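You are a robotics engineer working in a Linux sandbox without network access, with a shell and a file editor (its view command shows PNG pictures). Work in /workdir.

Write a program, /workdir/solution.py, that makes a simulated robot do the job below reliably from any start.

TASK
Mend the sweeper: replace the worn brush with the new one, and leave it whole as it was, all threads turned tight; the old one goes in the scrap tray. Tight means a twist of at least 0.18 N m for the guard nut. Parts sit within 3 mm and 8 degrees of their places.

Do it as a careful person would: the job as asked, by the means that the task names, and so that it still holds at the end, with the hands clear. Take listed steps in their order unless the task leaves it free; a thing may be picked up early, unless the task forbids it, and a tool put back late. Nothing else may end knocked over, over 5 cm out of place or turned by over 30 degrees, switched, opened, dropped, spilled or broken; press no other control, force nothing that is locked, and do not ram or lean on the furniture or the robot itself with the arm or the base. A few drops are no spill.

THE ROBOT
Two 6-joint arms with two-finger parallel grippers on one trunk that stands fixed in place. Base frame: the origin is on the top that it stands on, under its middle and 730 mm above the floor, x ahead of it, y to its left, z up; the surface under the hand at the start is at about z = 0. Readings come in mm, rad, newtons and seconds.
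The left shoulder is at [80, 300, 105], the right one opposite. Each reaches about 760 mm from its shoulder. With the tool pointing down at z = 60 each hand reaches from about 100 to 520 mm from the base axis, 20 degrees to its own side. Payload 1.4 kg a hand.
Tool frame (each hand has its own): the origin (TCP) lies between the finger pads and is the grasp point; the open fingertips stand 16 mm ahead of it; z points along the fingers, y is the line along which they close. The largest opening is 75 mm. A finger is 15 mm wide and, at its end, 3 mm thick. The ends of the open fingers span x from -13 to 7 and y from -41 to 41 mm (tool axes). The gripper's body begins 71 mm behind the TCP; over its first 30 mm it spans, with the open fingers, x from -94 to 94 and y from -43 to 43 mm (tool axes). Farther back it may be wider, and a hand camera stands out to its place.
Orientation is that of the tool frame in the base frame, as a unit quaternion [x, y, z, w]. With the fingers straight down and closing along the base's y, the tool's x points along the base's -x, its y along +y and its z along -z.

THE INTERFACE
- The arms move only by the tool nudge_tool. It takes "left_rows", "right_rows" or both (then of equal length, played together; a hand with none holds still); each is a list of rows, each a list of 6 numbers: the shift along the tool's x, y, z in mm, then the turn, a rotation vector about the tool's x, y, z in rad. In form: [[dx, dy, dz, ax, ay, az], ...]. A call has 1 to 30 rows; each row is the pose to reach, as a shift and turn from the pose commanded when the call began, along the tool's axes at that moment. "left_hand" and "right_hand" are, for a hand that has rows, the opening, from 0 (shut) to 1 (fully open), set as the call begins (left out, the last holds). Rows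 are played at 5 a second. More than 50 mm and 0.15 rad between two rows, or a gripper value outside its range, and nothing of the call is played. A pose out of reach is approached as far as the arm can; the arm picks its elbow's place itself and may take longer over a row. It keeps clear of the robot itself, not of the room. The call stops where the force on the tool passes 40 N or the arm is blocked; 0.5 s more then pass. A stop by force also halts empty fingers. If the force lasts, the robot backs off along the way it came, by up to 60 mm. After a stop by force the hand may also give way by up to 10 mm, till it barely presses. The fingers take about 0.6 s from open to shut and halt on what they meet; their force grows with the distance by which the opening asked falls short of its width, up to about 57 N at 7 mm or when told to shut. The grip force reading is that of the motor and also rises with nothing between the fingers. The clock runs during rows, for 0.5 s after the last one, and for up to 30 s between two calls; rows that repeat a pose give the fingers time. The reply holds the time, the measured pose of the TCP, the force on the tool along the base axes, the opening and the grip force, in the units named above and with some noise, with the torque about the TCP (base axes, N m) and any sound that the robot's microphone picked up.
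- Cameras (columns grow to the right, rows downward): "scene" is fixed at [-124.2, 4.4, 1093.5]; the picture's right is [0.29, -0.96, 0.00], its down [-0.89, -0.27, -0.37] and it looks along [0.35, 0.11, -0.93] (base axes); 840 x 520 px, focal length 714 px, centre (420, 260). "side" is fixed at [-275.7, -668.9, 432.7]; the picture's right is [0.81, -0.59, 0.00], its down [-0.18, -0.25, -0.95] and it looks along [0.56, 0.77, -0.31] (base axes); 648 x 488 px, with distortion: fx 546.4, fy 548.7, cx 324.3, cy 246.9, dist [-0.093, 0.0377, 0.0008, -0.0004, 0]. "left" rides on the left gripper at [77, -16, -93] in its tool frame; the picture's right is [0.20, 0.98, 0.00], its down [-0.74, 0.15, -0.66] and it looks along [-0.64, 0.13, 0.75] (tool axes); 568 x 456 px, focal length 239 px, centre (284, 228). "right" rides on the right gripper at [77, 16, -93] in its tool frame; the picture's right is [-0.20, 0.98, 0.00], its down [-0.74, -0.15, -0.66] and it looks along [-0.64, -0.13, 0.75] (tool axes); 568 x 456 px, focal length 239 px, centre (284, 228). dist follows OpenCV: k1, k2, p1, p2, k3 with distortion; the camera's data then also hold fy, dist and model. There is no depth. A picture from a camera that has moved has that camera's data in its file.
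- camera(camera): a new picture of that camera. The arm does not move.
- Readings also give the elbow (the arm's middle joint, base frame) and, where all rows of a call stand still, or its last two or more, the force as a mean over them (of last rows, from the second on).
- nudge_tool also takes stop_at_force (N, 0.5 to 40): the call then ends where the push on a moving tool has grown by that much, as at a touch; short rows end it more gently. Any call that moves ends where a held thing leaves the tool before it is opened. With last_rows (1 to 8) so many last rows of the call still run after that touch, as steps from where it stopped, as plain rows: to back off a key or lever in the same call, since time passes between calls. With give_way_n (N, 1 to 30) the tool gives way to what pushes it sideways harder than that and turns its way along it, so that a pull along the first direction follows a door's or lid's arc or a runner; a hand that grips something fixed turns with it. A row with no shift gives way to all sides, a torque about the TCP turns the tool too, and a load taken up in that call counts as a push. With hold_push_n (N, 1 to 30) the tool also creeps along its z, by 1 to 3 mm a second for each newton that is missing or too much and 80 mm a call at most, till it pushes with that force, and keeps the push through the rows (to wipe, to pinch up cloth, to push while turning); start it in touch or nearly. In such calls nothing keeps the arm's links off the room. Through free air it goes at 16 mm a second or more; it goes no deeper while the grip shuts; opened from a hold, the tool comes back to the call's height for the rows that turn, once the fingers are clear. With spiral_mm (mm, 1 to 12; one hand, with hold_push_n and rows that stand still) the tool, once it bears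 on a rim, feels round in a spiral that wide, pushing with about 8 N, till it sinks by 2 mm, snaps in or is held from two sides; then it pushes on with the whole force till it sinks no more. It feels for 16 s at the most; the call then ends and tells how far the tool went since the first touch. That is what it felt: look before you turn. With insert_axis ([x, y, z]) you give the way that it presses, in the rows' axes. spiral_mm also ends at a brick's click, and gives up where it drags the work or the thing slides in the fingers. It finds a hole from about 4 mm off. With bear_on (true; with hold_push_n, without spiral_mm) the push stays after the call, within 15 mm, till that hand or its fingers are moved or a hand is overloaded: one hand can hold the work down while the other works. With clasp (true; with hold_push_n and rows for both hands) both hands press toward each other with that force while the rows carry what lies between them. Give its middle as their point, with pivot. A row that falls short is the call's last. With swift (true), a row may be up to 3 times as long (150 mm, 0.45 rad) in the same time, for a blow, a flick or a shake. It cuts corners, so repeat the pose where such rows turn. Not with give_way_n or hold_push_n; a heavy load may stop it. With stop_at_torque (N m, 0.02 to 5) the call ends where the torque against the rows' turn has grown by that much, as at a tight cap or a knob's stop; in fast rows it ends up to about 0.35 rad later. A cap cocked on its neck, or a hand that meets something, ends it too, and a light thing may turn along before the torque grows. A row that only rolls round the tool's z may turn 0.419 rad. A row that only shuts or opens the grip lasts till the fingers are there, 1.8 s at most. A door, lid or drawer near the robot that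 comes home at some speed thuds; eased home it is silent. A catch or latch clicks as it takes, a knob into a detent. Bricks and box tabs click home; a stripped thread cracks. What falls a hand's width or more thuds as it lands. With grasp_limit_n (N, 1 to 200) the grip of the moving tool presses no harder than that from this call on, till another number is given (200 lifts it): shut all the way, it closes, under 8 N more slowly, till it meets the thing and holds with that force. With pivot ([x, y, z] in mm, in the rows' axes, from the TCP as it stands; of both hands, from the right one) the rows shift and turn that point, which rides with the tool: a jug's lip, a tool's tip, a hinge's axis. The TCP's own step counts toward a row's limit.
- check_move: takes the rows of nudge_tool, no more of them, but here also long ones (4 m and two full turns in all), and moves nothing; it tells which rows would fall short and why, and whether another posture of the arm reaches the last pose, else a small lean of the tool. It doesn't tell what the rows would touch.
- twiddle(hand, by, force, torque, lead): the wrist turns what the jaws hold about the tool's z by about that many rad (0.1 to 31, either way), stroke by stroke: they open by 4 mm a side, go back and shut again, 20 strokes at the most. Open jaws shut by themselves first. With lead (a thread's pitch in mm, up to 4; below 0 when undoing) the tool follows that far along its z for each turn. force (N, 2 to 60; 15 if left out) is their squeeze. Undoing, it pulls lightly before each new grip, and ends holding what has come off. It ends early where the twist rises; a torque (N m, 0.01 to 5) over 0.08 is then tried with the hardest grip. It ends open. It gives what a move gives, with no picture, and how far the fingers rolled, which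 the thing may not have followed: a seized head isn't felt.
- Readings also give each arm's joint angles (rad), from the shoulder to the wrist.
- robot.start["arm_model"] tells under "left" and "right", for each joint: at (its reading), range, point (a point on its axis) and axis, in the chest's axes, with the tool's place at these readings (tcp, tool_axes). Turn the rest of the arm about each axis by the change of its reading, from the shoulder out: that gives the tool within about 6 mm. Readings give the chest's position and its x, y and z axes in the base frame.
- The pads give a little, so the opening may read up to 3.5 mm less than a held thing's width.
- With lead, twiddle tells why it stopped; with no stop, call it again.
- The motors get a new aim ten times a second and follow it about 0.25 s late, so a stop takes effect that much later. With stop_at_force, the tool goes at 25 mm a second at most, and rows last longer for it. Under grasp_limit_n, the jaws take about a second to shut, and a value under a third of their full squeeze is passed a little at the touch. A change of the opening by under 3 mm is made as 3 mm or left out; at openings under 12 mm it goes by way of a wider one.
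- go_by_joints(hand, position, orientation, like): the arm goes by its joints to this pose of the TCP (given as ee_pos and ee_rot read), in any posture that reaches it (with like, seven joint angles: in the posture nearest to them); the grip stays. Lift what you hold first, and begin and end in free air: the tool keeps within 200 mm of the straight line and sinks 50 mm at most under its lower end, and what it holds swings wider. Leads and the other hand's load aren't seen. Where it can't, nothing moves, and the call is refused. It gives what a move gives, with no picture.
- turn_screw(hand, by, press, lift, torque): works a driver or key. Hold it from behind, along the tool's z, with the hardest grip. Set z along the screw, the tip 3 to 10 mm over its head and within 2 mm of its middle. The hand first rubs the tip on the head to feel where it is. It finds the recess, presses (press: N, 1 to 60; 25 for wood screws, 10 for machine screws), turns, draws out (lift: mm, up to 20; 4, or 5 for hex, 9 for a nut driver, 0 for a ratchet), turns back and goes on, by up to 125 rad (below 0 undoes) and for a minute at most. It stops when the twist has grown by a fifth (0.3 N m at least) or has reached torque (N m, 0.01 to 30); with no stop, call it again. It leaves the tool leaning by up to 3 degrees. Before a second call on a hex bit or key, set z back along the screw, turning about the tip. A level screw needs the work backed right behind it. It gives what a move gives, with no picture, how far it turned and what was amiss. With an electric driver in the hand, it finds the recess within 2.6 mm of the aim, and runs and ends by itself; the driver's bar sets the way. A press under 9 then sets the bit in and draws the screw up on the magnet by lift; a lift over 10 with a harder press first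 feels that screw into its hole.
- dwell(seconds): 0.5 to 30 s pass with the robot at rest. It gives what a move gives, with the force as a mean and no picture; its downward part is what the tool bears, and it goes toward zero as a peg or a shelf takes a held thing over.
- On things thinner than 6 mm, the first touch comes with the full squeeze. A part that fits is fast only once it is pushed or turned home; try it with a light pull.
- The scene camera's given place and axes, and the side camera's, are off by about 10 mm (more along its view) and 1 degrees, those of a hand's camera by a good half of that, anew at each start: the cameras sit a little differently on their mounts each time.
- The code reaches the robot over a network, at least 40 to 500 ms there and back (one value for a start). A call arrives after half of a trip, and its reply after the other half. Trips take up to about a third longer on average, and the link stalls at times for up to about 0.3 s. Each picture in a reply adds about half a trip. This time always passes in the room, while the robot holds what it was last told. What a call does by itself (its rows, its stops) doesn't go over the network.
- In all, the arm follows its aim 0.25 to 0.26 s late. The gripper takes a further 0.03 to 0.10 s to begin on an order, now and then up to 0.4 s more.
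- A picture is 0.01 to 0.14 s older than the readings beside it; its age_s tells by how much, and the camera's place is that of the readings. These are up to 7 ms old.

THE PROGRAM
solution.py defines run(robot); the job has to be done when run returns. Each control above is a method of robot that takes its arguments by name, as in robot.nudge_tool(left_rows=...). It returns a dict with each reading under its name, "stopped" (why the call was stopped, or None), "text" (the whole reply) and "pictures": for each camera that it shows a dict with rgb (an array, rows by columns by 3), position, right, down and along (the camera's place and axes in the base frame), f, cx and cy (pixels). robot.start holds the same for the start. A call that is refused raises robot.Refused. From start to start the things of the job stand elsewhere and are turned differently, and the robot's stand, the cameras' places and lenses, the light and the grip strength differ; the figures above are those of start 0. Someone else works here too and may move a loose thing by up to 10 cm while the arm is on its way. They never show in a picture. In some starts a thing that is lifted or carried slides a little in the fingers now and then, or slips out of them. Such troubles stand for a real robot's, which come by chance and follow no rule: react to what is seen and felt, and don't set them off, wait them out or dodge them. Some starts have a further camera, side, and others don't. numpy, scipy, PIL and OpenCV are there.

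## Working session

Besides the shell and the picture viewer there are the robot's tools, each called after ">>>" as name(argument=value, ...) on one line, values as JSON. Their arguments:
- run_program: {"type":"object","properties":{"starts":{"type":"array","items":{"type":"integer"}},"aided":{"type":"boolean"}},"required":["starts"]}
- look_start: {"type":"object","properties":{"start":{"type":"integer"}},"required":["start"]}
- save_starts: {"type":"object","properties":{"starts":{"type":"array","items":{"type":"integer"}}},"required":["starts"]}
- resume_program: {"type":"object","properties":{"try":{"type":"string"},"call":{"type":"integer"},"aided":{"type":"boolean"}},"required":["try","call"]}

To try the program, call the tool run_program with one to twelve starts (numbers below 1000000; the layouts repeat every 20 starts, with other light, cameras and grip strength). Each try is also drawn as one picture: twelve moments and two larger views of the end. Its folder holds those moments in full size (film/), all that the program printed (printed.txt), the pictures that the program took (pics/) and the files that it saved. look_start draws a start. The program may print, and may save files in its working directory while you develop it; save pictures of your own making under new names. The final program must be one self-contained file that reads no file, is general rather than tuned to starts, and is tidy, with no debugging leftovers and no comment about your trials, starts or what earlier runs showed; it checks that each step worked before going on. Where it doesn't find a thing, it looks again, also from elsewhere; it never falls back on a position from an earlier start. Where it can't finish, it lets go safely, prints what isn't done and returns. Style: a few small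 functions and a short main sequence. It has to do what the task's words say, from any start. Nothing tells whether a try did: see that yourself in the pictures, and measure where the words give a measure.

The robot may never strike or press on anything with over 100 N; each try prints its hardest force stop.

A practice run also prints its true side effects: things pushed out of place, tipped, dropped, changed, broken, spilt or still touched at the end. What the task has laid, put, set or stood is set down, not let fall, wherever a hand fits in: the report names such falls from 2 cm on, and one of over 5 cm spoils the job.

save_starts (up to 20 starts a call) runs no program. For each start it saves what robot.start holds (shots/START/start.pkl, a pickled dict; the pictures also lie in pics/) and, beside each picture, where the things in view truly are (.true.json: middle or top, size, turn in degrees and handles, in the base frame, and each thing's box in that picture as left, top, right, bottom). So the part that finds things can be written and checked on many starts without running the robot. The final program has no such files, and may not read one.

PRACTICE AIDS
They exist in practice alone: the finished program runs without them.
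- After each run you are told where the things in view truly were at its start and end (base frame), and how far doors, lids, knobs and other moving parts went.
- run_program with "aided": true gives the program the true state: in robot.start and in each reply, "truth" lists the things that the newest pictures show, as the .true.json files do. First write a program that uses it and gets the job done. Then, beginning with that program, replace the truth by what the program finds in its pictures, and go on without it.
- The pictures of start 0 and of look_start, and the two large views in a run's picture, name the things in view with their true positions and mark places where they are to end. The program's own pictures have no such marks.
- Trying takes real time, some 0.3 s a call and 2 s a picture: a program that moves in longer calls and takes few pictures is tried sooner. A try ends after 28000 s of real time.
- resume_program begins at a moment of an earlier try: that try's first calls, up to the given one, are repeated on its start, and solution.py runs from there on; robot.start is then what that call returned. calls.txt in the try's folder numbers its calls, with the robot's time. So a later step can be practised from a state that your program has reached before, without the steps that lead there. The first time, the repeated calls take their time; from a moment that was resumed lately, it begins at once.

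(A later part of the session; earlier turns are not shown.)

```bash
cd /workdir; cat src/60_moves.py
```

```text
# ---------------------------------------------------------------- moving about and searching

CLEAR = 108.0
LEANS = np.radians([15, 20, 10, 25])
SPIRAL = [pose(turn=0.8 * i * Z)[:3, 0] * min(i / 5, (29 - i) / 2, 4.5) for i in range(30)]


def lowest(arm, tool):
    """The height of the fingertips or of the load, whichever is lower, with the hand at that pose."""
    return min(tool[2, 3] - 16, *(place(tool @ arm.held, box(arm.load.half))[:, 2] if arm.load else [np.inf]))


def raised(arm, T, level):
    """The hand over that pose with nothing below the level, tipped outwards if it is out of reach otherwise."""
    for tip in np.radians(np.arange(0, 30, 3)):
        goal = frame(T[:3, 3], (pose(turn=tip * unit(np.cross(T[:3, 3] - arm.pivots[0], Z))) @ T)[:3, :3])
        goal = above(goal, level - lowest(arm, goal))
        if arm.room(goal) > 0.02:
            return goal
    return above(T, level - lowest(arm, T))


def travel(bench, arm, goal, opening=None):
    """Up, across and down, no higher than the way needs."""
    here = arm.true_pose()
    level = max(lowest(arm, here), lowest(arm, goal))
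    if apart(goal, here) > 30 or norm(step_between(here, goal)[3:]) > 0.5:
        level = CLEAR if not arm.load else CLEAR - 6 if bench.over_deck(here) and bench.over_deck(goal) else CLEAR + 6
    level = min(level, CLEAR + 6)
    if lowest(arm, here) < level - 4:
        arm.go(raised(arm, here, level), pace=15)
    if lowest(arm, goal) < level - 4:
        arm.go(raised(arm, goal, level), opening)
        arm.go(goal, pace=8)
    else:
        arm.go(goal, opening)


def home_pose(arm):
    return hand_pose(arm.pivots[0] * [1, 1, 0] + [150, 35 * arm.side, 170], 0, np.radians(8))


def go_home(bench, arm):
    if apart(arm.true_pose(), home_pose(arm)) > 30 or arm.true_pose()[2, 3] < 140:
        travel(bench, arm, home_pose(arm))


def make_way_for(bench, arm):
    for other in bench.arms:
        if other is not arm:
            go_home(bench, other)
    bench.busy = arm


def lookout(arm, point):
    """A pose of the hand from which its camera looks at that point."""
    foot = arm.pivots[0] * [1, 1, 0]
    way = point * [1, 1, 0] - foot
    return hand_pose(foot + unit(way) * np.clip(norm(way) - 100, 140, 340) + 170 * Z, np.arctan2(way[1], way[0]), np.radians(14))


def lookouts(arm):
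    """Poses from which the camera sees, bit by bit, all that the arm can reach."""
    ways = [(240, 0), (420, 0), (420, -0.7), (420, -1.3), (240, -1.3), (240, -0.7), (240, 0.7), (400, 0.6)]
    return [lookout(arm, arm.pivots[0] + reach * pose(turn=turn * arm.side * Z)[:3, 0]) for reach, turn in ways]


def find_sweeper(bench):
    """Finds it in the overview or from a lookout, then takes its place from close by."""
    arm = bench.busy
    for each in bench.arms:
        go_home(bench, each)
    spotted = bench.spot_sweeper(View(bench.robot.camera(camera="scene")["pictures"]["scene"]))
    for goal in lookouts(arm)[1:]:
        arm.go(lookout(arm, bench.sweeper[:3, 3]) if spotted else goal)
        from_near, spotted = spotted, bench.spot_sweeper(arm.situate(View(arm.shot())))
        if from_near and spotted:
            bench.sure = True
            return bench.look(arm)
    raise Trouble("the sweeper wasn't found")


def find(bench, part, first=None):
    """Unless the part's place is known, searches for it: where it was last, then all over the table."""
    if part.sure:
        return
    for arm in sorted(bench.arms, key=lambda arm: arm is not (first or bench.busy)):
        make_way_for(bench, arm)
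        for goal in ([] if part.pose is None else [lookout(arm, part.pose[:3, 3])]) + lookouts(arm):
            travel(bench, arm, goal)
            if bench.locate(bench.look(arm), part):
                return
    raise Trouble(f"the {part.name} wasn't found")


# ---------------------------------------------------------------- picking up and putting down

def obstructed(bench, part, hand):
    """Whether the open hand would meet the sweeper, another part, or something that it has met before."""
    points = place(hand, np.vstack([finger_points(FINGER, part.opening, side) for side in (1, -1)]))
    body = place(hand, corners(20, 0, -71, 72, 40))
    radius, body_radius = (norm((p - bench.sweeper[:3, 3])[:, :2], axis=1) for p in (points, body))
    things = [(other.pose, other.half) for other in bench.parts if other.sure and other is not part]
    things += [(bench.on_sweeper(point), half) for point, half in FIXTURES]
    things += [(pose(part.pose[:3, 3] + offset), (6, 6, 9)) for offset in part.snags]
    return (any((body_radius < DECK_RADIUS + 25) & (body[:, 2] < 100))
            or any((radius > 100) & (radius < DECK_RADIUS + 7) & (points[:, 2] < DECK - 4))
            or any((abs(place(inv(T), points)) < np.add(half, [3, 3, 0])).all(1).any() for T, half in things))


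def ease(bench, arm, part, hand):
    """How well a pose of the hand at a part, and the way down to it, suit the arm: up to 1, under 0 if out of reach."""
    joints, room = arm.solve(hand)
    if room > 0:
        room = min(room, arm.room(above(hand, 50)), 0.17)
    if room < 0.03:
        return room - 0.03
    own_side = np.clip(1.6 + arm.side * hand[1, 3] / 200, 0.2, 1)
    comfort = (room - 0.03) / 0.14 * own_side * (1 - 0.03 * abs(joints[5]) - 0.7 * abs(hand[2, 1]))
    return 0.1 * comfort if obstructed(bench, part, hand) else comfort


def best_turn(bench, arm, part, T, grip):
    """The ease of the best way to hold the part at that pose, and the part's pose turned that way."""
    options = [(ease(bench, arm, part, way @ grip) * (0.88 if part.rolls and way[:3, 1] @ T[:3, 1] < 0 else 1), way)
               for way in part.ways(T)]
    return max(options, key=lambda option: option[0])


def best_grip(bench, part, source, target):
    """The merit, arm and grip that serve best at both poses of the part, or else at the first."""
    options = []
    for arm, (rank, lean), along, flip in product(bench.arms, enumerate(LEANS), part.alongs, (pose(), FLIP)[:2 - part.is_round]):
        grip = flip @ part.grip(lean, along)
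        merit = best_turn(bench, arm, part, source, grip)[0]
        if merit > 0:
            merit = min(merit, 0.4 * merit + max(best_turn(bench, arm, part, target, grip)[0], 0) * 0.6)
        options.append((merit * (1 - 0.035 * rank - min((along / 62) ** 2, 0.68) + 0.06 * (arm is bench.busy)), arm, grip))
    dbg('grip', part.name, [(round(o[0], 2), o[1].name[0], pv(o[2])) for o in sorted(options, key=lambda o: -o[0])[:1]])  #D
    return max(options, key=lambda option: option[0])


def reach_over(bench, arm, part, grip, gap):
    """Steers the open hand, by its pictures, to that height over the part."""
    for _ in range(3):
        expected = best_turn(bench, arm, part, part.pose, grip)[1]
        travel(bench, arm, above(expected @ grip, gap), part.opening)
        if gap < 40:
            arm.settle(above(expected @ grip, gap))
        if not bench.locate(bench.look(arm), part) or apart(part.pose, expected) > 40:
            part.decoys.append(expected)
            break
        if apart(part.pose, expected) < gap / 5:
            return
    raise Trouble(f"the {part.name} wasn't where it had been")


def close_on(bench, arm, part, grip, gap):
    """Lowers the open hand round the part and shuts it."""
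    part.leans = part.is_round and part.pose[2, 2] < UPRIGHT
    part.pose = best_turn(bench, arm, part, part.pose, grip)[1]
    hand = part.pose @ grip
    arm.go(above(hand, gap), wiggle=0.5)
    arm.go(hand, pace=3, shake=0.4, wiggle=0.4)
    if (arm.true_pose() - hand)[2, 3] > 5:
        part.snags += [place(hand, finger_points(FINGER[1:3].mean(0), part.opening, side)) - part.pose[:3, 3] for side in (1, -1)]
        raise part.lost("wasn't free for the fingers")
    arm.grip(part.width - 7)
    dbg('pick', part.name, arm.width, arm.squeeze, pv(inv(hand) @ arm.true_pose()))  #D
    if abs(arm.width - part.width) > 2.5:
        raise part.lost("wasn't between the fingers")


def pick(bench, part, target):
    """Takes the part, if possible in a grip that suits the target, and lifts it a little; gives the arm that holds it."""
    find(bench, part)
    merit, arm, grip = best_grip(bench, part, part.pose, target)
    if merit < 0:
        part.decoys.append(part.pose)
        raise part.lost("is out of reach")
    make_way_for(bench, arm)
    gap = part.half[2] - part.tip + 7
    reach_over(bench, arm, part, grip, 50)
    if best_turn(bench, arm, part, part.pose, grip)[0] < 0.7 * merit:
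        raise Trouble(f"the {part.name} needs another grip")
    reach_over(bench, arm, part, grip, gap)
    close_on(bench, arm, part, grip, gap)
    view = bench.look(arm)
    fit = Fit(view, part.outline, part.pose, [3, 3, 0.3 if bench.over_deck(part.pose) else 3, 0.006, 1e-4, 0.02], (8, 6, 4, 2.5, 2))
    arm.load, arm.held = part, inv(view.tool) @ (fit.pose if fit.share > 0.55 else part.pose)
    dbg('held', fit.count, round(fit.share, 2), pv(grip @ arm.held))  #D
    part.decoys, part.snags, part.fast = [], [], False
    part.origin = part.pose if part.origin is None else part.origin
    if arm.go(above(view.tool, gap + 8), pace=4, stop_at_force=14):
        part.fast = True
        raise arm.unload().lost("didn't come free")
    return arm


def carry(bench, arm, target, height):
    """Takes the load to that height over the target; gives the target turned as the arm will hold it."""
    target = best_turn(bench, arm, arm.load, target, inv(arm.held))[1]
    travel(bench, arm, above(target @ inv(arm.held), height))
    return target


def lower(arm):
    """Lowers the load till it bears on something."""
    for _ in range(6):
        here = arm.true_pose()
        touched = arm.go(above(here, -min(40, lowest(arm, here) + 25)), pace=2, stop_at_force=4)
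        dbg('  lower', touched, (here - arm.true_pose())[:3, 3].round(1))  #D
        if touched and (here - arm.true_pose())[2, 3] < 3:
            return
    raise Trouble(f"nothing bore the {arm.load.name}")


def let_go(arm):
    part = arm.unload()
    arm.grip(part.opening)
    arm.go(above(arm.true_pose(), 2 * part.half[2] + 12), pace=6)


def set_down(bench, arm, target, gap):
    target = carry(bench, arm, target, gap)
    bench.look(arm)
    arm.go(above(target @ inv(arm.held), gap), wiggle=0.6)
    lower(arm)
    dbg('set', arm.load.name, pv(inv(target) @ arm.true_pose() @ arm.held))  #D
    if (arm.true_pose() @ arm.held - target)[2, 3] > gap / 2 + 2:
        raise Trouble(f"something was in the way of the {arm.load.name}")
    let_go(arm)


def hover(bench, arm, target, height):
    """Brings the load to rest squarely over its place."""
    for _ in range(4):
        arm.settle(above(target @ inv(arm.held), height))
        bench.look(arm)
        dbg('hover', arm.load.name, pv(inv(target) @ arm.load.pose))  #D
        miss = arm.load.hull() - place(above(target, height), box(arm.load.half))
        if norm(miss[:, :2], axis=1).max() < 1.2 and abs(miss[:, 2]).max() < 3:
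            return


def seat(bench, arm, target, catch):
    """Feels the load into its place, over which it can catch at the height `catch`; tells whether it went in."""
    part, target = arm.load, carry(bench, arm, target, catch + 12)
    bench.look(arm)
    for depth, aside in [(5, 0 * X), (6.5, 0 * X), (6.5, 2 * X), (6.5, -2 * X), (6.5, 2 * Y), (6.5, -2 * Y)]:
        hover(bench, arm, pose(aside) @ target, catch + 5)
        goal = pose(aside) @ target @ inv(arm.held)
        arm.go(above(goal, catch - 1), pace=1.5, shake=0.4, wiggle=0.5)
        arm.follow([pose(shift) @ above(goal, catch - min(depth, 2 + i)) for i, shift in enumerate(SPIRAL)])
        arm.go(above(goal, catch - depth), wiggle=0.4)
        bench.look(arm)
        dbg('seat down', depth, aside, part.name, pv(inv(target) @ part.pose), arm.force)  #D
        if place(inv(target) @ part.pose, [part.half[1] * Y, -part.half[1] * Y])[:, 2].max() < catch - 1.7:
            arm.go(above(goal, -5), pace=2.5, shake=0.4, wiggle=0.5)
            bench.look(arm)
            dbg('seat home', part.name, pv(inv(target) @ part.pose), arm.force)  #D
            if (part.pose - target)[2, 3] < 2:
                arm.go(above(goal, -1))
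                let_go(arm)
                return True
    return False


def confirm(bench, view, part, target, leeway):
    """Checks in a picture that a part that was let go lies at the target."""
    part.pose = upright(part.pose)
    part.pose[2, 3] = target[2, 3]
    if not bench.locate(view, part) or apart(part.pose, target) > leeway or abs(part.pose - target)[2, 3] > 1.5 + leeway / 4:
        raise part.lost("didn't stay where it was put")


def lay_down(bench, arm, target):
    part = arm.load
    set_down(bench, arm, target, 20 if part.leans else 10)
    confirm(bench, bench.look(arm), part, target, 12)


def free_places(bench, part):
    """Poses on the table that keep clear of the sweeper, the tray and the new brush's holder."""
    holder = bench.new.pose if bench.new.origin is None else bench.new.origin
    things = [(T, half) for T, half in ((bench.tray.pose, bench.tray.half), (holder, bench.new.half)) if T is not None]
    for arm, reach, bearing in product(bench.arms, (170, 260, 350), np.radians([-15, 0, 20, 45, 70])):
        T = pose(arm.pivots[0] * [1, 1, 0] + part.half[2] * Z, -arm.side * bearing * Z) @ pose(reach * X)
        points = place(T, grid(0, part.half[1] + 10, 10))
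        gaps = [norm(np.maximum(abs(place(inv(at), points)) - half, 0)[..., :2], axis=-1).min() for at, half in things]
        if min(gaps, default=np.inf) > 60 and norm((points - bench.sweeper[:3, 3])[..., :2], axis=-1).min() > DECK_RADIUS + 55:
            yield T


def lay_aside(bench, arm, target):
    """Lays the load down where it can be taken again in a grip that suits the target."""
    part = arm.load
    ease_at = lambda T: best_turn(bench, arm, part, T, inv(arm.held))[0]
    if part.berth and ease_at(bench.on_sweeper(part.berth)) > 0.2:
        return lay_down(bench, arm, bench.on_sweeper(part.berth))
    stops = [T for T in free_places(bench, part) if ease_at(T) > 0.5]
    if not stops:
        raise Trouble(f"there is no room to lay the {part.name} down")
    lay_down(bench, arm, max(stops, key=lambda T: best_grip(bench, part, T, target)[0] + ease_at(T) - apart(T, part.pose) / 1800))


def fetch(bench, part, target):
    """Gives an arm that holds the part and can take it to the target, if need be by a second grip."""
    arm = bench.holder(part) or pick(bench, part, target)
    if best_turn(bench, arm, part, target, inv(arm.held))[0] > 0 and not part.leans:
        return arm
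    lay_aside(bench, arm, target)
    return pick(bench, part, target)


def park(bench, part):
    target = bench.on_sweeper(part.berth)
    lay_down(bench, fetch(bench, part, target), target)


def put_in(bench, part, catch, height=0.0):
    """Puts a part into its place in the sweeper, or to that height over it."""
    target = above(bench.on_sweeper(part.home), height)
    arm = fetch(bench, part, target)
    if not seat(bench, arm, target, catch):
        lay_aside(bench, arm, target)
        raise Trouble(f"the {part.name} didn't go into its place")
    confirm(bench, bench.look(arm), part, target, 3)
```

```bash
cd /workdir; cat src/70_nuts.py src/80_job.py; cat dev/hook.py dev/drops.py dev/lean.py
```

```text
# ---------------------------------------------------------------- the nuts

PITCH, THREAD, TIGHT = 1.0, 6.0, 0.27


class Wrench:
    """An arm that turns its nut in strokes, between the angles `first` and `last` about the stud."""

    def __init__(self, bench, arm):
        self.arm, self.nut = arm, bench.nuts[arm]
        self.stud = bench.on_sweeper(self.nut.home)
        make_way_for(bench, arm)
        self.plan()
        travel(bench, arm, self.hand((self.first + self.last) / 2, 32), self.nut.opening)
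        bench.look(arm)
        self.plan()
        for angle in (self.last, (self.first + self.last) / 2, self.first):
            arm.go(self.hand(angle, 22))
            bench.look(arm)
        arm.go(self.hand(self.first, 16), wiggle=1)
        arm.go(self.hand(self.first), pace=5)

    def hand(self, angle, lift=0.0):
        return self.stud @ pose((np.clip(self.nut.height, 0, THREAD) + lift) * Z, angle * Z) @ self.grip

    def plan(self):
        """Takes the first grip that leaves room for long strokes, or else the best."""
        way = self.stud[:3, 3] - self.arm.pivots[0]
        middle, options = np.arctan2(way[1], way[0]) - np.pi / 2 - yaw_of(self.stud), []
        for lean in LEANS:
            self.grip, ends = self.nut.grip(lean), [middle, middle]
            for i, step in enumerate((-0.13, 0.13)):
                while abs(ends[i] - middle) < 1.25 and self.arm.room(*[self.hand(ends[i] + step, h) for h in (-3, 22)]) > 0.06:
                    ends[i] += step
            options.append((self.grip, *ends))
        self.grip, self.first, self.last = max(options, key=lambda option: min(option[2] - option[1], 2.1))
        self.lead = (self.last - self.first) / (2 * np.pi) * PITCH
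        dbg('strokes', np.degrees([np.arccos(-self.grip[2, 2]), self.first - middle, self.last - middle]).round())  #D
        if self.last - self.first < 0.6:
            raise Trouble(f"the {self.arm.name} arm has no room to turn its nut")

    def swing(self, start, end, squeeze=0.0, lift=0.0, step=0.28):
        """Grips with that squeeze (mm), or opens, and then turns the hand about the stud."""
        shares = [0, 0, 0, *np.linspace(0, 1, int(abs(end - start) / step) + 2), 1]
        self.arm.follow([self.hand(start + share * (end - start), share * lift) for share in shares],
                        self.nut.width - squeeze if squeeze else self.nut.opening, swift=step > 0.15)
        if squeeze:
            self.check_grip()
            self.nut.height += np.sign(end - start) * self.lead
            self.nut.pose = above(self.stud, np.clip(self.nut.height, 0, THREAD))

    def check_grip(self):
        if abs(self.arm.width - self.nut.width) > 2.5:
            raise self.nut.lost("wasn't between the fingers")

    def draws_off(self):
        """Pulls lightly, and lifts the nut off if it follows."""
        arm, before = self.arm, self.arm.reading[2, 3]
        arm.follow([self.hand(self.last, lift) for lift in (3.5, 7, 7, 7)])
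        dbg('pull', round(self.nut.height, 1), round(arm.reading[2, 3] - before, 1), arm.force)  #D
        if arm.reading[2, 3] - before > 2.5:
            arm.load, arm.held, self.nut.fast = self.nut, inv(self.grip), False
            if arm.go(self.hand(self.last, 12), pace=3, stop_at_force=7):
                arm.load, self.nut.fast = None, True
        return not self.nut.fast

    def twists_tight(self):
        """A clockwise stroke in small steps, which ends where the twist has risen to TIGHT."""
        self.arm.grip(self.nut.width - 7)
        self.check_grip()
        twists = [0.0, 0.0]
        for angle in np.arange(self.last - 0.12, self.first, -0.12):
            self.arm.follow([self.hand(angle, -1.5)] * 3)
            twists.append(self.arm.twist)
            if np.mean(twists[-3:]) > TIGHT:
                dbg('TIGHT', round(self.nut.height, 2), np.round(twists[2:], 2))  #D
                return True
        dbg('twist', round(self.nut.height, 2), np.round(twists[2:], 2))  #D
        self.nut.height -= self.lead
        return False


def on_stud(bench, nut):
    find(bench, nut)
    return nut.fast and apart(nut.pose, bench.on_sweeper(nut.home)) < 9


def unscrew(bench, arm):
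    """Turns the nut off its stud and ends holding it."""
    wrench = Wrench(bench, arm)
    nut, first, last = wrench.nut, wrench.first, wrench.last
    for stroke in range(int(2 * THREAD / wrench.lead)):
        wrench.swing(first, last, 7, wrench.lead, 0.28 if stroke else 0.14)
        if nut.height > THREAD - 1.5 and wrench.draws_off():
            return
        wrench.swing(last, first)
    raise Trouble(f"the {nut.name} didn't come off")


def screw_down(bench, arm):
    """Runs the nut down its stud, the last turns slowly, and tightens it."""
    wrench = Wrench(bench, arm)
    nut, first, last = wrench.nut, wrench.first, wrench.last
    while nut.height > -THREAD:
        wrench.swing(first, last)
        if nut.height > THREAD - 0.7:
            wrench.swing(last, first, 4.5, -5, 0.14)
        elif nut.height > 0.3 + wrench.lead:
            wrench.swing(last, first, 4.5, -1.5)
        elif wrench.twists_tight():
            arm.load, arm.held = nut, inv(wrench.grip)
            let_go(arm)
            return confirm(bench, bench.look(arm), nut, wrench.stud, 2)
    nut.height, nut.fast = THREAD, False
    raise nut.lost("didn't get tight")


# ---------------------------------------------------------------- the job

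def survey(bench):
    for arm in bench.arms:
        arm.calibrate_camera(arm.shot())
        arm.go(home_pose(arm), 44)
        arm.calibrate_camera(arm.shot())
    find_sweeper(bench)
    for part in (bench.guard, bench.worn, *bench.nuts.values()):
        part.pose, part.sure = bench.on_sweeper(part.home), True


def take_off_nut(bench, arm):
    if on_stud(bench, bench.nuts[arm]):
        unscrew(bench, arm)
    park(bench, bench.nuts[arm])


def scrap_worn_brush(bench):
    worn, tray = bench.worn, bench.tray
    in_tray = lambda: above(bench.at_rest(tray, tray.pose), 6)
    find(bench, tray, bench.left)
    arm = fetch(bench, worn, in_tray())
    travel(bench, arm, raised(arm, best_turn(bench, arm, worn, in_tray(), inv(arm.held))[1] @ inv(arm.held), 85))
    if not bench.locate(bench.look(arm), tray):
        raise tray.lost("wasn't where it had been")
    set_down(bench, arm, in_tray(), 25)
    view = bench.look(arm)
    bench.locate(view, tray)
    confirm(bench, view, worn, in_tray(), 38)


def put_in_new_brush(bench):
    find(bench, bench.new, bench.right)
    put_in(bench, bench.new, 22.5)


def put_on_nut(bench, arm):
    nut = bench.nuts[arm]
    if not on_stud(bench, nut):
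        nut.height = THREAD
        put_in(bench, nut, 3, THREAD)
        nut.fast = True
    screw_down(bench, arm)


def free_hands(bench, keep_load=False):
    for arm in bench.arms:
        if arm.load and not keep_load:
            lower(arm)
            part = arm.load
            let_go(arm)
            part.sure = False
        elif not arm.load and arm.squeeze > 8:
            arm.grip(arm.width + 12)


def withdraw(bench):
    free_hands(bench)
    for arm in bench.arms:
        go_home(bench, arm)


def persist(bench, step, *args):
    """Tries a step till it works, with a fresh grip after three failures in one; tells whether it did."""
    stuck = 0
    for _ in range(12):
        try:
            free_hands(bench, stuck < 3 or not bench.sure)
            if not bench.sure and step not in (survey, withdraw):
                find_sweeper(bench)
            step(bench, *args)
            return True
        except (Trouble, bench.robot.Refused) as trouble:
            stuck = stuck % 3 + 1 if any(arm.load for arm in bench.arms) else 0
            print(f"Trouble: {trouble}")
            dbg('TROUBLE', _N[0], trouble)  #D
    return False


def run(robot):
    bench = Bench(robot)
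    steps = [("find the sweeper", survey),
             ("take off the left nut", take_off_nut, bench.left),
             ("take off the right nut", take_off_nut, bench.right),
             ("take off the guard", park, bench.guard),
             ("put the worn brush in the scrap tray", scrap_worn_brush),
             ("put in the new brush", put_in_new_brush),
             ("put the guard back", put_in, bench.guard, 18),
             ("screw the right nut tight", put_on_nut, bench.right),
             ("screw the left nut tight", put_on_nut, bench.left)]
    bench, steps = dev_start(bench, steps)  #D
    while steps and persist(bench, *steps[0][1:]):
        state(bench, steps[0][0], len(steps) - 1)  #D
        steps.pop(0)
    if not persist(bench, withdraw):
        steps.append(("take the hands clear",))
    print("Not done: " + "; ".join(step[0] for step in steps) if steps else "The sweeper is mended.")

# ---- development only
import pickle as _pk, traceback as _tb
_LOG=[]; _N=[0]; _F=open('dbg.txt','w'); _T={}
def dbg(*a):
    print(*a,file=_F); _F.flush()
def pv(T): return f'{T[:3,3].round(1)} {np.degrees(turn_of(T)).round(1)}'
np.set_printoptions(suppress=True,linewidth=200)
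class _Spy:
    def __init__(s,r): s._r=r; s.start=r.start; s.Refused=r.Refused; s.n=0
    def __getattr__(s,k):
        f=getattr(s._r,k)
        def g(**a):
            r=f(**a); s.n+=1
            txt=[l for l in r['text'].split('\n') if not l.startswith(('left_','right_','chest','clock','taken','head pan'))]
            h='left' if ('left_rows' in a or a.get('hand')=='left') else 'right'
            aa={x:(f'{len(y)}x{np.round(y[-1],2).tolist()}' if x.endswith('_rows') and x!='last_rows' else (round(y,2) if isinstance(y,float) else y)) for x,y in a.items()}
            dbg(f'  [{s.n}]',aa,*([f"t={r['clock']} p={r[h+'_ee_pos']} F={r[h+'_ft_force']} M={r[h+'_ft_torque']} w={r[h+'_width']} g={r[h+'_gripper_force']}"] if 'clock' in r else []),*txt)
            s.last=r; _N[0]=s.n
            new=[]
            for x in r.get('truth') or []:
                if 'centre' not in x or 'wheel' in x['name']: continue
                old=_T.setdefault(x['name'],[]); c=np.array(x['centre'])
                if all(norm(c-o)>2.5 for o in old[-2 if 'nut' in x['name'] else -1:]): new.append((x['name'],x['centre'],x.get('yaw'),x.get('tilt')))
                else: 
                    o=min(old[-2:],key=lambda o:norm(c-o)); old[:]=[p for p in old if p is not o]; c=o
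                old.append(c)
            if new: dbg('  TRUE',new)
            return r
        return g
def keep(view,name,**k):
    _LOG.append(dict(name=name,rgb=view.rgb,f=view.f,centre=view.centre,eye=view.eye.copy(),tool=getattr(view,'tool',None),hidden=np.packbits(view.hidden),**k))
def state(b,name='',left=None):
    _LOG.append(dict(name='state '+name,n=_N[0],left=left,S=b.sweeper,busy=b.busy.name,parts={p.name:p.pose for p in b.parts+[b.tray]},sure={p.name:p.sure for p in b.parts+[b.tray]},heights=[n.height for n in b.nuts.values()],
        arms=[dict(mount=a.mount,error=a.error,doubt=a.doubt,aim=a.aim,given_mount=a.given_mount,held=a.held,sag=a.sag,load=a.load and a.load.name) for a in b.arms]))
    dbg('STATE',name,_N[0])
def dev_start(b,steps):
    if '_STATES' in globals() and b.robot.start['clock']>1:
        s=restore(b)
        if s.get('left'): steps=steps[-s['left']:]
    if 'dev_steps' in globals(): steps=dev_steps(b,steps)
    return b,steps
_run=run
def run(robot):
    robot=_Spy(robot)
    if '_STATES' in globals() and robot.start['clock']>1: patch_start(robot)
    try: _run(robot)
    except Exception:
        dbg(_tb.format_exc()); print("CRASH", _tb.format_exc()[-300:])
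    finally: _pk.dump(_LOG,open('views.pkl','wb'))

_PD=0.33
_play=Arm.play
def _dplay(self,aims,opening=None,**o):
    p=self.load
    if not p: self._due=None; self._had=None
    elif getattr(self,'_had',None) is not p:
        self._had=p; _CNT[p.name]=_CNT.get(p.name,0)
        self._due=self.robot.last.get('clock',None) if 'clock' in self.robot.last else _CLK[0]
        self._due=self._due+_rng.uniform(0.3,5.0) if _rng.random()<(_PD if p.is_round or not p.rolls else 0.6) and _CNT[p.name]<1+(not p.rolls) and opening is None else None
    if p and self._due is not None:
        k=max(int((self._due-_CLK[0])/0.2),0)
        if k<len(aims):
            self._due=None; _CNT[p.name]+=1
            if k: _play(self,aims[:k],opening,**o)
            self.load=None
            _play(self,aims[k:k+2],p.width+14)
            _play(self,[self.aim]*3,p.width-7)
            self.load=p; self._had=None; _CLK[0]=self.robot.last['clock']
            raise self.unload().lost(f"slipped out (forced at {self.true_pose()[:3,3].round()})")
    r=_play(self,aims,opening,**o)
    _CLK[0]=self.robot.last['clock']
    return r
Arm.play=_dplay
_CLK=[0.0]; _CNT={}
def dev_steps(b,steps):
    global _rng
    _rng=np.random.default_rng(int(abs(b.left.reading.sum()+b.right.reading.sum()*7)*1000))
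    return steps

_seat=seat; _LEANED=set()
def seat(bench,arm,target,catch):
    p=arm.load
    if p.is_round and p.name not in _LEANED:
        _LEANED.add(p.name)
        a=_rng.uniform(0,2*np.pi)
        off=_rng.uniform(5,11)*np.array([np.cos(a),np.sin(a),0]) if _rng.random()<0.5 else np.array([_rng.choice([-32,32,-16,16]),-arm.side*_rng.uniform(25,50),0])
        T=carry(bench,arm,pose(off)@target,8); arm.settle(above(T@inv(arm.held),5))
        let_go(arm)
        raise p.lost(f"was dropped on purpose at {off.round()}")
    return _seat(bench,arm,target,catch)
```

```bash
cd /workdir; cat runs/014_start81/printed.txt | head -30; awk '/\[3[0-9]\]|\[[4-7][0-9]\]/{p=1} /\[80\]/{p=0} p' runs/014_start81/dbg.txt | cut -c1-260 | head -90
```

```text
Trouble: the left nut wasn't between the fingers
Trouble: the left nut wasn't between the fingers
Trouble: the guard slipped out (forced at [372. -51. 120.])
Trouble: the guard slipped out (forced at [371. -51. 121.])
Trouble: the new brush slipped out (forced at [ 378. -337.   44.])
Trouble: the right nut slipped out (forced at [ 271. -109.  105.])
Trouble: the right nut slipped out (forced at [ 304. -114.  125.])
Trouble: the left nut was dropped on purpose at [-32. -48.   0.]
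Trouble: the left nut slipped out (forced at [359.  -2. 114.])
Trouble: the left nut wasn't where it had been
Trouble: the left nut wasn't where it had been
The sweeper is mended.
  [30] {'swift': True, 'left_hand': 0.59, 'left_rows': '14x[-7.77, 5.7, 4.24, 0.81, 0.02, 2.2]'} t=72.5 p=[403.9, 51.6, 107.2] F=[-1.7, 1.1, -0.8] M=[0.01, 0.01, 0.01] w=43.8 g=0.0 left joints allow a turn about the tool's z of: [0.873, -3.316]
  [31] {'swift': True, 'left_hand': 0.23, 'left_rows': '14x[-10.12, -2.36, 1.89, -0.81, -0.02, -2.2]'} t=76.2 p=[399.9, 41.4, 109.1] F=[-0.4, 0.3, 1.6] M=[0.01, 0.1, -0.01] w=24.0 g=54.7 left joints allow a turn about the tool's z of: [3.316, -0.698]
  [32] {'swift': True, 'left_hand': 0.59, 'left_rows': '14x[-7.77, 5.7, 4.24, 0.81, 0.02, 2.2]'} t=80.0 p=[403.3, 51.1, 107.2] F=[0.1, 0.0, -0.1] M=[0.0, 0.02, -0.01] w=44.0 g=0.0 left joints allow a turn about the tool's z of: [0.873, -3.316]
  [33] {'swift': True, 'left_hand': 0.23, 'left_rows': '14x[-10.12, -2.36, 1.89, -0.81, -0.02, -2.2]'} t=83.7 p=[399.7, 41.6, 108.9] F=[0.1, 0.5, -0.3] M=[0.02, 0.04, 0.02] w=24.5 g=54.5 left joints allow a turn about the tool's z of: [3.316, -0.698]
  TRUE [('guard nut', [399.0, 37.0, 90.0], 117.0, 0)]
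  [34] {'swift': True, 'left_hand': 0.59, 'left_rows': '14x[-7.77, 5.7, 4.24, 0.81, 0.02, 2.2]'} t=87.5 p=[405.2, 51.0, 107.8] F=[1.3, -1.0, 1.2] M=[0.04, 0.03, -0.02] w=43.5 g=0.1 left joints allow a turn about the tool's z of: [0.873, -3.316]
  [35] {'swift': True, 'left_hand': 0.23, 'left_rows': '14x[-10.12, -2.36, 1.89, -0.81, -0.02, -2.2]'} t=91.3 p=[399.8, 41.6, 109.7] F=[-2.0, 0.4, 0.0] M=[-0.06, -0.16, 0.0] w=24.0 g=54.0 left joints allow a turn about the tool's z of: [3.316, -0.698]
  [36] {'swift': True, 'left_hand': 0.59, 'left_rows': '14x[-7.77, 5.7, 4.24, 0.81, 0.02, 2.2]'} t=95.1 p=[404.6, 51.6, 107.8] F=[-0.1, 0.4, -0.8] M=[0.01, 0.03, 0.01] w=44.0 g=0.1 left joints allow a turn about the tool's z of: [0.873, -3.316]
  [37] {'swift': True, 'left_hand': 0.23, 'left_rows': '14x[-10.12, -2.36, 1.89, -0.81, -0.02, -2.2]'} t=98.8 p=[398.0, 40.3, 110.0] F=[-0.5, 0.0, 0.6] M=[-0.02, 0.04, -0.02] w=24.0 g=54.2 left joints allow a turn about the tool's z of: [3.316, -0.698]
  [38] {'swift': True, 'left_hand': 0.59, 'left_rows': '14x[-7.77, 5.7, 4.24, 0.81, 0.02, 2.2]'} t=102.6 p=[404.6, 51.8, 108.8] F=[-1.5, -0.2, 0.4] M=[0.05, -0.03, 0.01] w=44.0 g=0.0 left joints allow a turn about the tool's z of: [0.873, -3.316]
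  [39] {'swift': True, 'left_hand': 0.23, 'left_rows': '14x[-10.12, -2.36, 1.89, -0.81, -0.02, -2.2]'} t=106.4 p=[399.3, 41.5, 110.6] F=[-0.8, 0.6, 0.2] M=[-0.01, -0.02, 0.0] w=24.8 g=54.7 left joints allow a turn about the tool's z of: [3.316, -0.698]
  [40] {'swift': True, 'left_hand': 0.59, 'left_rows': '14x[-7.77, 5.7, 4.24, 0.81, 0.02, 2.2]'} t=110.1 p=[404.5, 51.2, 108.7] F=[-0.4, 0.6, -0.3] M=[0.03, -0.04, -0.02] w=43.8 g=0.0 left joints allow a turn about the tool's z of: [0.873, -3.316]
  [41] {'swift': True, 'left_hand': 0.23, 'left_rows': '14x[-10.12, -2.36, 1.89, -0.81, -0.02, -2.2]'} t=113.9 p=[399.5, 41.6, 110.4] F=[-0.9, 1.0, 0.0] M=[0.1, 0.13, -0.08] w=24.0 g=54.5 left joints allow a turn about the tool's z of: [3.316, -0.698]
  [42] {'swift': True, 'left_hand': 0.59, 'left_rows': '14x[-7.77, 5.7, 4.24, 0.81, 0.02, 2.2]'} t=117.7 p=[404.6, 51.9, 109.8] F=[-1.4, 1.8, -1.5] M=[0.01, -0.01, -0.01] w=44.0 g=0.0 left joints allow a turn about the tool's z of: [0.873, -3.316]
  [43] {'swift': True, 'left_hand': 0.23, 'left_rows': '14x[-10.12, -2.36, 1.89, -0.81, -0.02, -2.2]'} t=121.9 p=[397.7, 47.1, 114.8] F=[-3.1, 2.3, 1.3] M=[-0.02, 0.02, -0.01] w=17.0 g=0.0 left joints allow a turn about the tool's z of: [3.316, -0.698]
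TROUBLE 43 the left nut wasn't between the fingers
  [44] {'left_rows': '2x[-6.83, 7.27, -18.22, -0.0, 0.01, 0.0]'} t=123.2 p=[397.3, 48.9, 125.6] F=[-1.4, -0.6, -0.9] M=[-0.04, 0.0, 0.02] w=17.0 g=0.1 left joints allow a turn about the tool's z of: [0.698, -0.698]
  [45] {'left_rows': '14x[16.17, 89.58, -48.92, 0.34, 0.1, 1.11]'} t=126.7 p=[325.0, 104.6, 171.1] F=[0.7, -1.1, 0.6] M=[0.05, -0.01, 0.03] w=17.0 g=0.1 left joints allow a turn about the tool's z of: [2.094, -2.094]
  [46] {'camera': 'left'}
look 6 l 273 0.82 surprise [4.  2.9 0.2] [ 0.1  0.1 -0.4] at [-82.4 153.2 168.3]
  refit left nut True 29 1.0 [-0.7  0.1 -0.1] [0. 0. 0.] at [-0.7 97.1 91. ] [0. 0. 0.]
  refit left nut False 32 0.46 [-0.1  1.5 -0.6] [10.5 22.4  0.5] at [-32.5 219.4   5.4] [10.3 22.5  1.6]
  refit left nut False 15 0.21 [-0.6 10.9 -0.5] [-0.6  0.5 -0. ] at [124.6 237.4   5.5] [-0.6  0.5  1.1]
  refit left nut False 20 0.29 [3.8 2.9 4.7] [ 1.1 -0.9 -0. ] at [140.6 212.9  10.7] [ 1.1 -0.9  1.1]
  refit left nut False 16 0.23 [ 2.3 -4.4 -1.1] [-0.8  0.3  0. ] at [125.5 242.4   4.9] [-0.8  0.3  1.1]
  refit left nut False 20 0.29 [7.7 5.6 0.8] [ 1.4 -0.5  0. ] at [-45.1 221.4   6.8] [ 1.4 -0.5  1.1]
  refit left nut True 28 1.0 [ 3.6 -2.2  0.1] [ 0. -0.  0.] at [ 3.6 94.8 87.1] [ 0. -0.  0.]
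  refit left nut False 58 0.83 [-1.4 -0.4  5.9] [-3.9 -1.5 -0. ] at [   4.3 -104.3   83.9] [-3.9 -1.6  1.1]
  refit left nut False 24 0.34 [-4.6  1.6 -0. ] [ 0. -0.  0.] at [-16.5 140.6  78. ] [0.  0.  1.1]
  refit left nut False 37 0.53 [1.1 0.7 0. ] [31.5  1.   0.3] at [ -55.9 -128.5   78. ] [31.5  1.3  1.3]
  refit left nut False 9 0.13 [-0.1 -2.7  2.2] [-0.2 -3.4  0. ] at [-149.1   20.5   80.2] [-0.2 -3.4  1.1]
  refit left nut False 57 0.81 [-9.6 13.   1.6] [-6.  -1.9 -0. ] at [   9.2 -113.1   79.6] [-6.  -2.   1.1]
  refit left nut False 41 0.59 [ 1.1 -1.5  1.3] [32.1  1.6  0.4] at [ -35.6 -124.7   79.3] [32.   1.9  1.5]
  refit left nut False 37 0.53 [-1.9 -1.   2.1] [ 6.6 27.1  2. ] at [ -10.  -162.8   80.1] [ 6.4 27.2  3.1]
  refit left nut False 5 0.07 [-1.1  1.2 -0. ] [-0. -0. -0.] at [-140.4    0.4   78. ] [-0.  -0.   1.1]
  locate left nut [-0.7 97.1 91. ] [0. 0. 0.]
strokes [ 25. -67.  67.]
  [47] {'left_hand': 0.59, 'left_rows': '5x[-83.71, -7.34, 53.53, 0.01, -0.19, -0.01]'} t=134.3 p=[393.2, 46.9, 138.7] F=[0.2, -1.8, 0.5] M=[-0.01, 0.02, -0.02] w=44.0 g=0.0 left joints allow a turn about the tool's z of: [2.094, -2.094]
  [48] {'camera': 'left'}
look 7 l 310 0.9 surprise [ 0.3 -1.4  0.1] [-0.3  0.5 -0.3] at [ -9.  101.6 138.1]
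strokes [ 25. -67.  67.]
  [49] {'left_rows': '14x[-2.07, -3.5, 7.36, -0.5, -0.02, -1.05]'} t=138.3 p=[398.1, 41.4, 132.8] F=[-0.6, 1.1, -0.5] M=[-0.03, -0.01, -0.03] w=44.0 g=0.0 left joints allow a turn about the tool's z of: [3.491, -0.698]
  [50] {'camera': 'left'}
look 8 l 201 0.86 surprise [0.2 1.9 0.5] [-0.5  0.3  0.3] at [ -6.1  94.1 128.5]
  [51] {'left_rows': '14x[1.11, 5.7, 4.92, 0.49, 0.01, 1.05]'} t=142.2 p=[395.2, 45.7, 122.2] F=[0.8, -0.9, 0.5] M=[0.01, 0.01, 0.02] w=44.0 g=0.1 left joints allow a turn about the tool's z of: [2.094, -2.094]
  [52] {'camera': 'left'}
look 9 l 274 0.87 surprise [-1.3 -2.1 -0.9] [ 0.4 -0.  -0.5] at [ -6.8 100.3 122.2]
  [53] {'left_rows': '14x[-3.6, 8.46, -0.74, 0.5, 0.01, 1.06]'} t=146.0 p=[402.8, 52.1, 129.6] F=[-1.0, 0.3, -1.1] M=[0.01, -0.03, -0.02] w=44.0 g=0.1 left joints allow a turn about the tool's z of: [0.698, -3.316]
  [54] {'camera': 'left'}
look 10 l 401 0.87 surprise [-0.8 -0.6  0.9] [ 0.4 -0.2  0.2] at [  0.5 104.5 127.6]
  [55] {'left_rows': '12x[3.1, 0.72, 6.11, 0.0, -0.01, 0.0]'} t=149.6 p=[403.6, 52.0, 121.4] F=[-0.3, 0.4, -0.5] M=[0.01, 0.04, 0.01] w=44.0 g=0.0 left joints allow a turn about the tool's z of: [0.698, -3.316]
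  [56] {'left_rows': '4x[6.06, 0.6, 14.83, 0.0, 0.0, -0.0]'} t=151.1 p=[403.2, 52.1, 104.0] F=[0.7, -0.9, 0.6] M=[-0.01, 0.0, 0.0] w=44.0 g=0.1 left joints allow a turn about the tool's z of: [0.698, -3.316]
  [57] {'swift': False, 'left_hand': 0.23, 'left_rows': '22x[-10.75, -2.19, 1.94, -1.0, -0.03, -2.12]'} t=156.5 p=[398.8, 41.0, 107.4] F=[-2.1, 1.2, -0.1] M=[0.02, -0.11, -0.03] w=24.8 g=54.6 left joints allow a turn about the tool's z of: [3.491, -0.698]
  [58] {'swift': True, 'left_hand': 0.59, 'left_rows': '14x[-7.02, 6.13, 5.97, 1.0, 0.03, 2.12]'} t=160.2 p=[403.1, 52.1, 108.0] F=[-0.7, -0.2, -0.1] M=[0.0, -0.04, 0.02] w=43.8 g=0.1 left joints allow a turn about the tool's z of: [0.698, -3.316]
  [59] {'swift': True, 'left_hand': 0.23, 'left_rows': '14x[-10.75, -2.19, 1.94, -1.0, -0.03, -2.12]'} t=163.9 p=[399.4, 42.1, 111.6] F=[-0.1, 2.3, 0.1] M=[0.06, 0.14, -0.05] w=24.0 g=53.7 left joints allow a turn about the tool's z of: [3.491, -0.698]
  [60] {'left_rows': '4x[-3.1, 0.3, -6.28, 0.0, 0.0, -0.0]'} t=165.5 p=[399.5, 41.9, 111.9] F=[-1.4, 1.8, -4.1] M=[-0.15, -0.17, -0.07] w=24.0 g=53.3 left joints allow a turn about the tool's z of: [3.491, -0.698]
pull 4.8 0.3 [-1.4  1.8 -4.1]
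  [61] {'swift': True, 'left_hand': 0.59, 'left_rows': '14x[-3.92, 5.83, 12.26, 1.0, 0.03, 2.12]'} t=169.1 p=[401.4, 52.4, 107.4] F=[-0.8, 0.4, 1.2] M=[0.01, 0.02, 0.02] w=44.0 g=0.1 left joints allow a turn about the tool's z of: [0.698, -3.316]
  [62] {'swift': True, 'left_hand': 0.23, 'left_rows': '14x[-10.75, -2.19, 1.94, -1.0, -0.03, -2.12]'} t=172.8 p=[398.0, 41.2, 110.9] F=[-0.3, 0.4, -0.2] M=[0.49, 0.18, -0.03] w=24.0 g=54.1 left joints allow a turn about the tool's z of: [3.491, -0.698]
  [63] {'left_rows': '4x[-3.1, 0.3, -6.28, 0.0, 0.0, -0.0]'} t=174.4 p=[398.2, 41.0, 111.4] F=[-1.6, 0.8, -1.9] M=[-0.02, -0.03, 0.01] w=24.0 g=54.3 left joints allow a turn about the tool's z of: [3.491, -0.698]
pull 5.2 0.5 [-1.6  0.8 -1.9]
  [64] {'swift': True, 'left_hand': 0.59, 'left_rows': '14x[-3.92, 5.83, 12.26, 1.0, 0.03, 2.12]'} t=177.9 p=[403.0, 52.4, 108.6] F=[-0.8, 0.2, 0.0] M=[0.01, 0.04, 0.01] w=44.0 g=0.1 left joints allow a turn about the tool's z of: [0.698, -3.316]
  [65] {'swift': True, 'left_hand': 0.23, 'left_rows': '14x[-10.75, -2.19, 1.94, -1.0, -0.03, -2.12]'} t=181.8 p=[399.0, 41.9, 112.0] F=[-1.4, 2.2, -0.2] M=[0.02, -0.01, -0.06] w=24.8 g=54.4 left joints allow a turn about the tool's z of: [3.491, -0.698]
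  [66] {'left_rows': '4x[-3.1, 0.3, -6.28, 0.0, 0.0, -0.0]'} t=183.4 p=[398.8, 41.4, 112.5] F=[-1.4, 1.1, -2.8] M=[-0.05, -0.02, -0.05] w=24.8 g=54.6 left joints allow a turn about the tool's z of: [3.491, -0.698]
  TRUE [('guard nut', [398.0, 37.0, 93.0], 92.0, 0)]
pull 5.6 0.5 [-1.4  1.1 -2.8]
  [67] {'swift': True, 'left_hand': 0.59, 'left_rows': '14x[-3.92, 5.83, 12.26, 1.0, 0.03, 2.12]'} t=187.1 p=[402.8, 53.2, 108.7] F=[1.0, -0.7, 0.5] M=[0.0, 0.02, 0.04] w=43.8 g=0.0 left joints allow a turn about the tool's z of: [0.698, -3.316]
  [68] {'swift': True, 'left_hand': 0.23, 'left_rows': '14x[-10.75, -2.19, 1.94, -1.0, -0.03, -2.12]'} t=190.9 p=[398.0, 41.5, 111.9] F=[-0.6, -0.9, 2.1] M=[0.13, -0.08, -0.02] w=24.0 g=54.7 left joints allow a turn about the tool's z of: [3.491, -0.698]
  [69] {'left_rows': '4x[-3.1, 0.3, -6.28, 0.0, 0.0, -0.0]'} t=192.4 p=[398.0, 41.2, 112.1] F=[-1.4, 1.2, -2.2] M=[-0.03, -0.06, -0.01] w=24.0 g=54.6 left joints allow a turn about the tool's z of: [3.491, -0.698]
pull 6.0 0.2 [-1.4  1.2 -2.2]
  [70] {'swift': True, 'left_hand': 0.59, 'left_rows': '14x[-3.92, 5.83, 12.26, 1.0, 0.03, 2.12]'} t=196.0 p=[402.4, 53.1, 110.1] F=[-1.8, 1.2, -0.2] M=[0.02, 0.01, -0.01] w=44.0 g=0.1 left joints allow a turn about the tool's z of: [0.698, -3.316]
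  [71] {'swift': True, 'left_hand': 0.23, 'left_rows': '14x[-10.75, -2.19, 1.94, -1.0, -0.03, -2.12]'} t=199.8 p=[386.9, 59.5, 115.7] F=[-2.5, 3.9, 0.9] M=[0.01, 0.01, 0.03] w=16.8 g=0.1 left joints allow a turn about the tool's z of: [3.491, -0.698]
TROUBLE 71 the left nut wasn't between the fingers
  [72] {'left_rows': '2x[-6.17, 22.5, -16.91, -0.06, 0.01, 0.04]'} t=200.9 p=[386.6, 61.3, 128.0] F=[-0.5, 1.7, -1.1] M=[0.02, 0.03, 0.0] w=17.0 g=0.1 left joints allow a turn about the tool's z of: [0.873, -0.698]
  [73] {'left_rows': '14x[12.87, 76.46, -44.61, 0.44, 0.13, 1.07]'} t=204.4 p=[323.9, 105.4, 171.5] F=[1.2, -1.7, 0.9] M=[0.02, 0.02, 0.02] w=17.0 g=0.0 left joints allow a turn about the tool's z of: [2.094, -2.094]
  [74] {'camera': 'left'}
look 11 l 277 0.83 surprise [ 3.2  3.1 -0.9] [ 0.   0.1 -0.2] at [-82.1 154.  169.7]
  refit left nut True 26 1.0 [-0.3 -0.  -0.1] [-0.  0.  0.] at [-0.3 97.  92.9] [-0.  0.  0.]
  refit left nut False 23 0.33 [-0.4  3.1 -1.3] [ 1.7  0.8 -0. ] at [-31.3 222.    4.7] [1.6 0.8 1.1]
  refit left nut False 19 0.27 [2.5 5.2 2.1] [-0.9 -0.8  0. ] at [135.  221.7   8.1] [-0.9 -0.8  1.1]
  refit left nut False 17 0.24 [ 2.8 -1.7 -1.3] [-1.1  0.7 -0. ] at [127.6 238.7   4.7] [-1.1  0.7  1.1]
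  refit left nut False 21 0.3 [7.3 3.2 4.4] [2.4 0.3 0. ] at [-44.  221.9  10.4] [2.4 0.3 1.1]
  refit left nut False 18 0.26 [ 3.8 -2.5  2. ] [-0.5 -0.7 -0. ] at [135.6 256.7   8. ] [-0.5 -0.7  1.1]
  refit left nut False 23 0.33 [3.7 0.4 1.6] [-0.1  0.2  0. ] at [190.6 191.9   7.6] [-0.1  0.2  1.1]
  refit left nut False 22 0.92 [ 6.5 -3.5  0.1] [ 0. -0. -0.] at [ 6.5 93.5 87.1] [ 0. -0. -0.]
  refit left nut False 57 0.81 [-2.1  0.8  6.4] [-3.9 -1.4 -0. ] at [   3.6 -103.2   84.4] [-3.9 -1.4  1.1]
  refit left nut False 27 0.39 [-9.9  3.1  3.2] [ 1.1 -2.4  0. ] at [-20.  142.   81.2] [ 1.2 -2.4  1.1]
  refit left nut False 31 0.44 [11.8 -4.5 14.7] [ 13.9 -24.5  -0. ] at [ -45.2 -133.5   92.7] [ 14.2 -24.3   1. ]
  refit left nut False 8 0.11 [-0.1 -2.8  1.9] [-0.3 -2.7 -0. ] at [-149.1   20.4   79.9] [-0.3 -2.7  1.1]
  refit left nut False 60 0.86 [-9.9 13.2  1.7] [-6.1 -2.  -0. ] at [   8.9 -112.9   79.7] [-6.  -2.1  1.1]
```

```bash
cd /workdir; sed -n 795,822p runs/014_start80/dbg.txt | cut -c1-300
```

```text
  [343] {'left_hand': 0.59, 'left_rows': '6x[-62.21, -90.83, 37.12, 0.03, -0.11, 0.1]'} t=817.6 p=[284.5, 247.1, 148.5] F=[-0.9, 0.4, 0.1] M=[0.04, -0.01, -0.01] w=44.3 g=0.0 left joints allow a turn about the tool's z of: [2.269, -2.094]
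  [344] {'camera': 'left'}
look 80 l 245 0.84 surprise [ 0.7 -2.2  1. ] [-0.8 -0.  -0.1] at [-18.1 161.7 147.3]
  refit right nut False 26 0.37 [  2.6 -16.9  -7.9] [  6.1 -28.9   1.7] at [-14.  142.   75.5] [ 0.3  0.7 -2. ]
  refit right nut False 29 0.41 [ 0.7  1.5 -4.5] [28.4 -1.  -0.3] at [-36.2 224.1   1.5] [28.4 -1.3 -1.2]
  refit right nut True 46 0.66 [ 2.7 -8.9  0.6] [-25.7   5.1  -1.3] at [159.4 355.2   6.6] [-25.7   5.4  -2.3]
  refit right nut False 0 0.0 [-0.  0.  0.] [ 0.  0. -0.] at [ -0. -97.  87.] [ 0.  0. -0.]
  refit right nut False 37 0.53 [-4.9  1.6  4. ] [-15.   22.5   0.4] at [-17.2 144.9  82. ] [-14.8  22.6  -0.5]
  refit right nut False 49 0.7 [-4.   0.3  7.3] [2.3 1.5 0. ] at [116.9   9.4  85.3] [ 2.3  1.4 -1. ]
  refit right nut False 45 0.64 [-9.1 -5.2 -1.1] [ 2.9 -1.8 -0. ] at [132.1   1.8  76.9] [ 2.9 -1.8 -1. ]
  refit right nut False 14 0.2 [ 3.7 -1.3  0. ] [0. 0. 0.] at [-53.3 142.6  78. ] [ 0. -0. -1.]
  refit right nut False 20 0.29 [13.9 -2.6  2.7] [ 0.6 -0.4  0. ] at [-18.9 142.7  80.7] [ 0.6 -0.4 -1. ]
  refit right nut False 18 0.26 [ 3.  -9.7  2.6] [ 0.8 -1.4  0. ] at [ 14.1 103.3  80.6] [ 0.8 -1.4 -1. ]
  refit right nut False 22 0.34 [-1.7  5.4 -6.9] [-2.   4.1  0. ] at [ 12.2 -54.2  71.1] [-2.   4.1 -1. ]
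  refit right nut False 42 0.6 [-11.  -6.  -6.] [13.9 32.9  1.1] at [ 1.  51.5 72. ] [14.2 32.8  0.2]
  locate right nut [159.4 355.2   6.6] [-25.7   5.4  -2.3]
TROUBLE 344 the right nut wasn't where it had been
grip right nut [(np.float64(1.04), 'l', '[-0.  -5.5 12.9] [-119.3  119.3   15.7]')]
  [345] {'left_hand': 0.59, 'left_rows': '14x[-146.18, 211.24, 56.02, -0.32, -0.02, -1.16]'} t=827.2 p=[461.1, 436.7, 125.6] F=[-2.3, -1.1, 0.2] M=[0.05, -0.12, -0.04] w=44.3 g=0.1 left joints allow a turn about the tool's z of: [2.967, -1.222]
  TRUE [('service leaflet', [521.0, 471.0, 133.0], -84.0, 0)]
  [346] {'left_rows': '7x[14.1, 1.39, 52.69, -0.0, 0.0, 0.0]'} t=829.4 p=[461.8, 441.3, 75.1] F=[-0.9, -0.5, 2.7] M=[0.12, -0.21, 0.03] w=44.3 g=0.0 left joints allow a turn about the tool's z of: [2.967, -1.222]
  TRUE [('service leaflet', [549.0, 480.0, 133.0], -86.0, 0)]
  [347] {'camera': 'left'}
look 81 l 0 0.0 surprise [0. 0. 0.] [0. 0. 0.] at [157.7 352.2  75.2]
  refit right nut False 15 0.21 [ 6.2 -7.9 -8.4] [26.  -6.3  0.9] at [164.5 344.1   2. ] [ 0.2 -1.2 -1.1]
  refit right nut False 22 0.39 [1.3 1.3 2.4] [1.9 1.  0. ] at [270.  433.3   8.4] [ 1.9  1.  -1. ]
  refit right nut False 23 0.43 [-7.7 -2.8 -8.3] [14.6 26.4  0.1] at [287.4 453.   -2.3] [14.8 26.2 -0.8]
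  refit right nut False 38 0.54 [-3.2 -0.  -0.7] [-30.6   5.   -1.3] at [188.4 377.7   5.3] [-30.6   5.3  -2.2]
```

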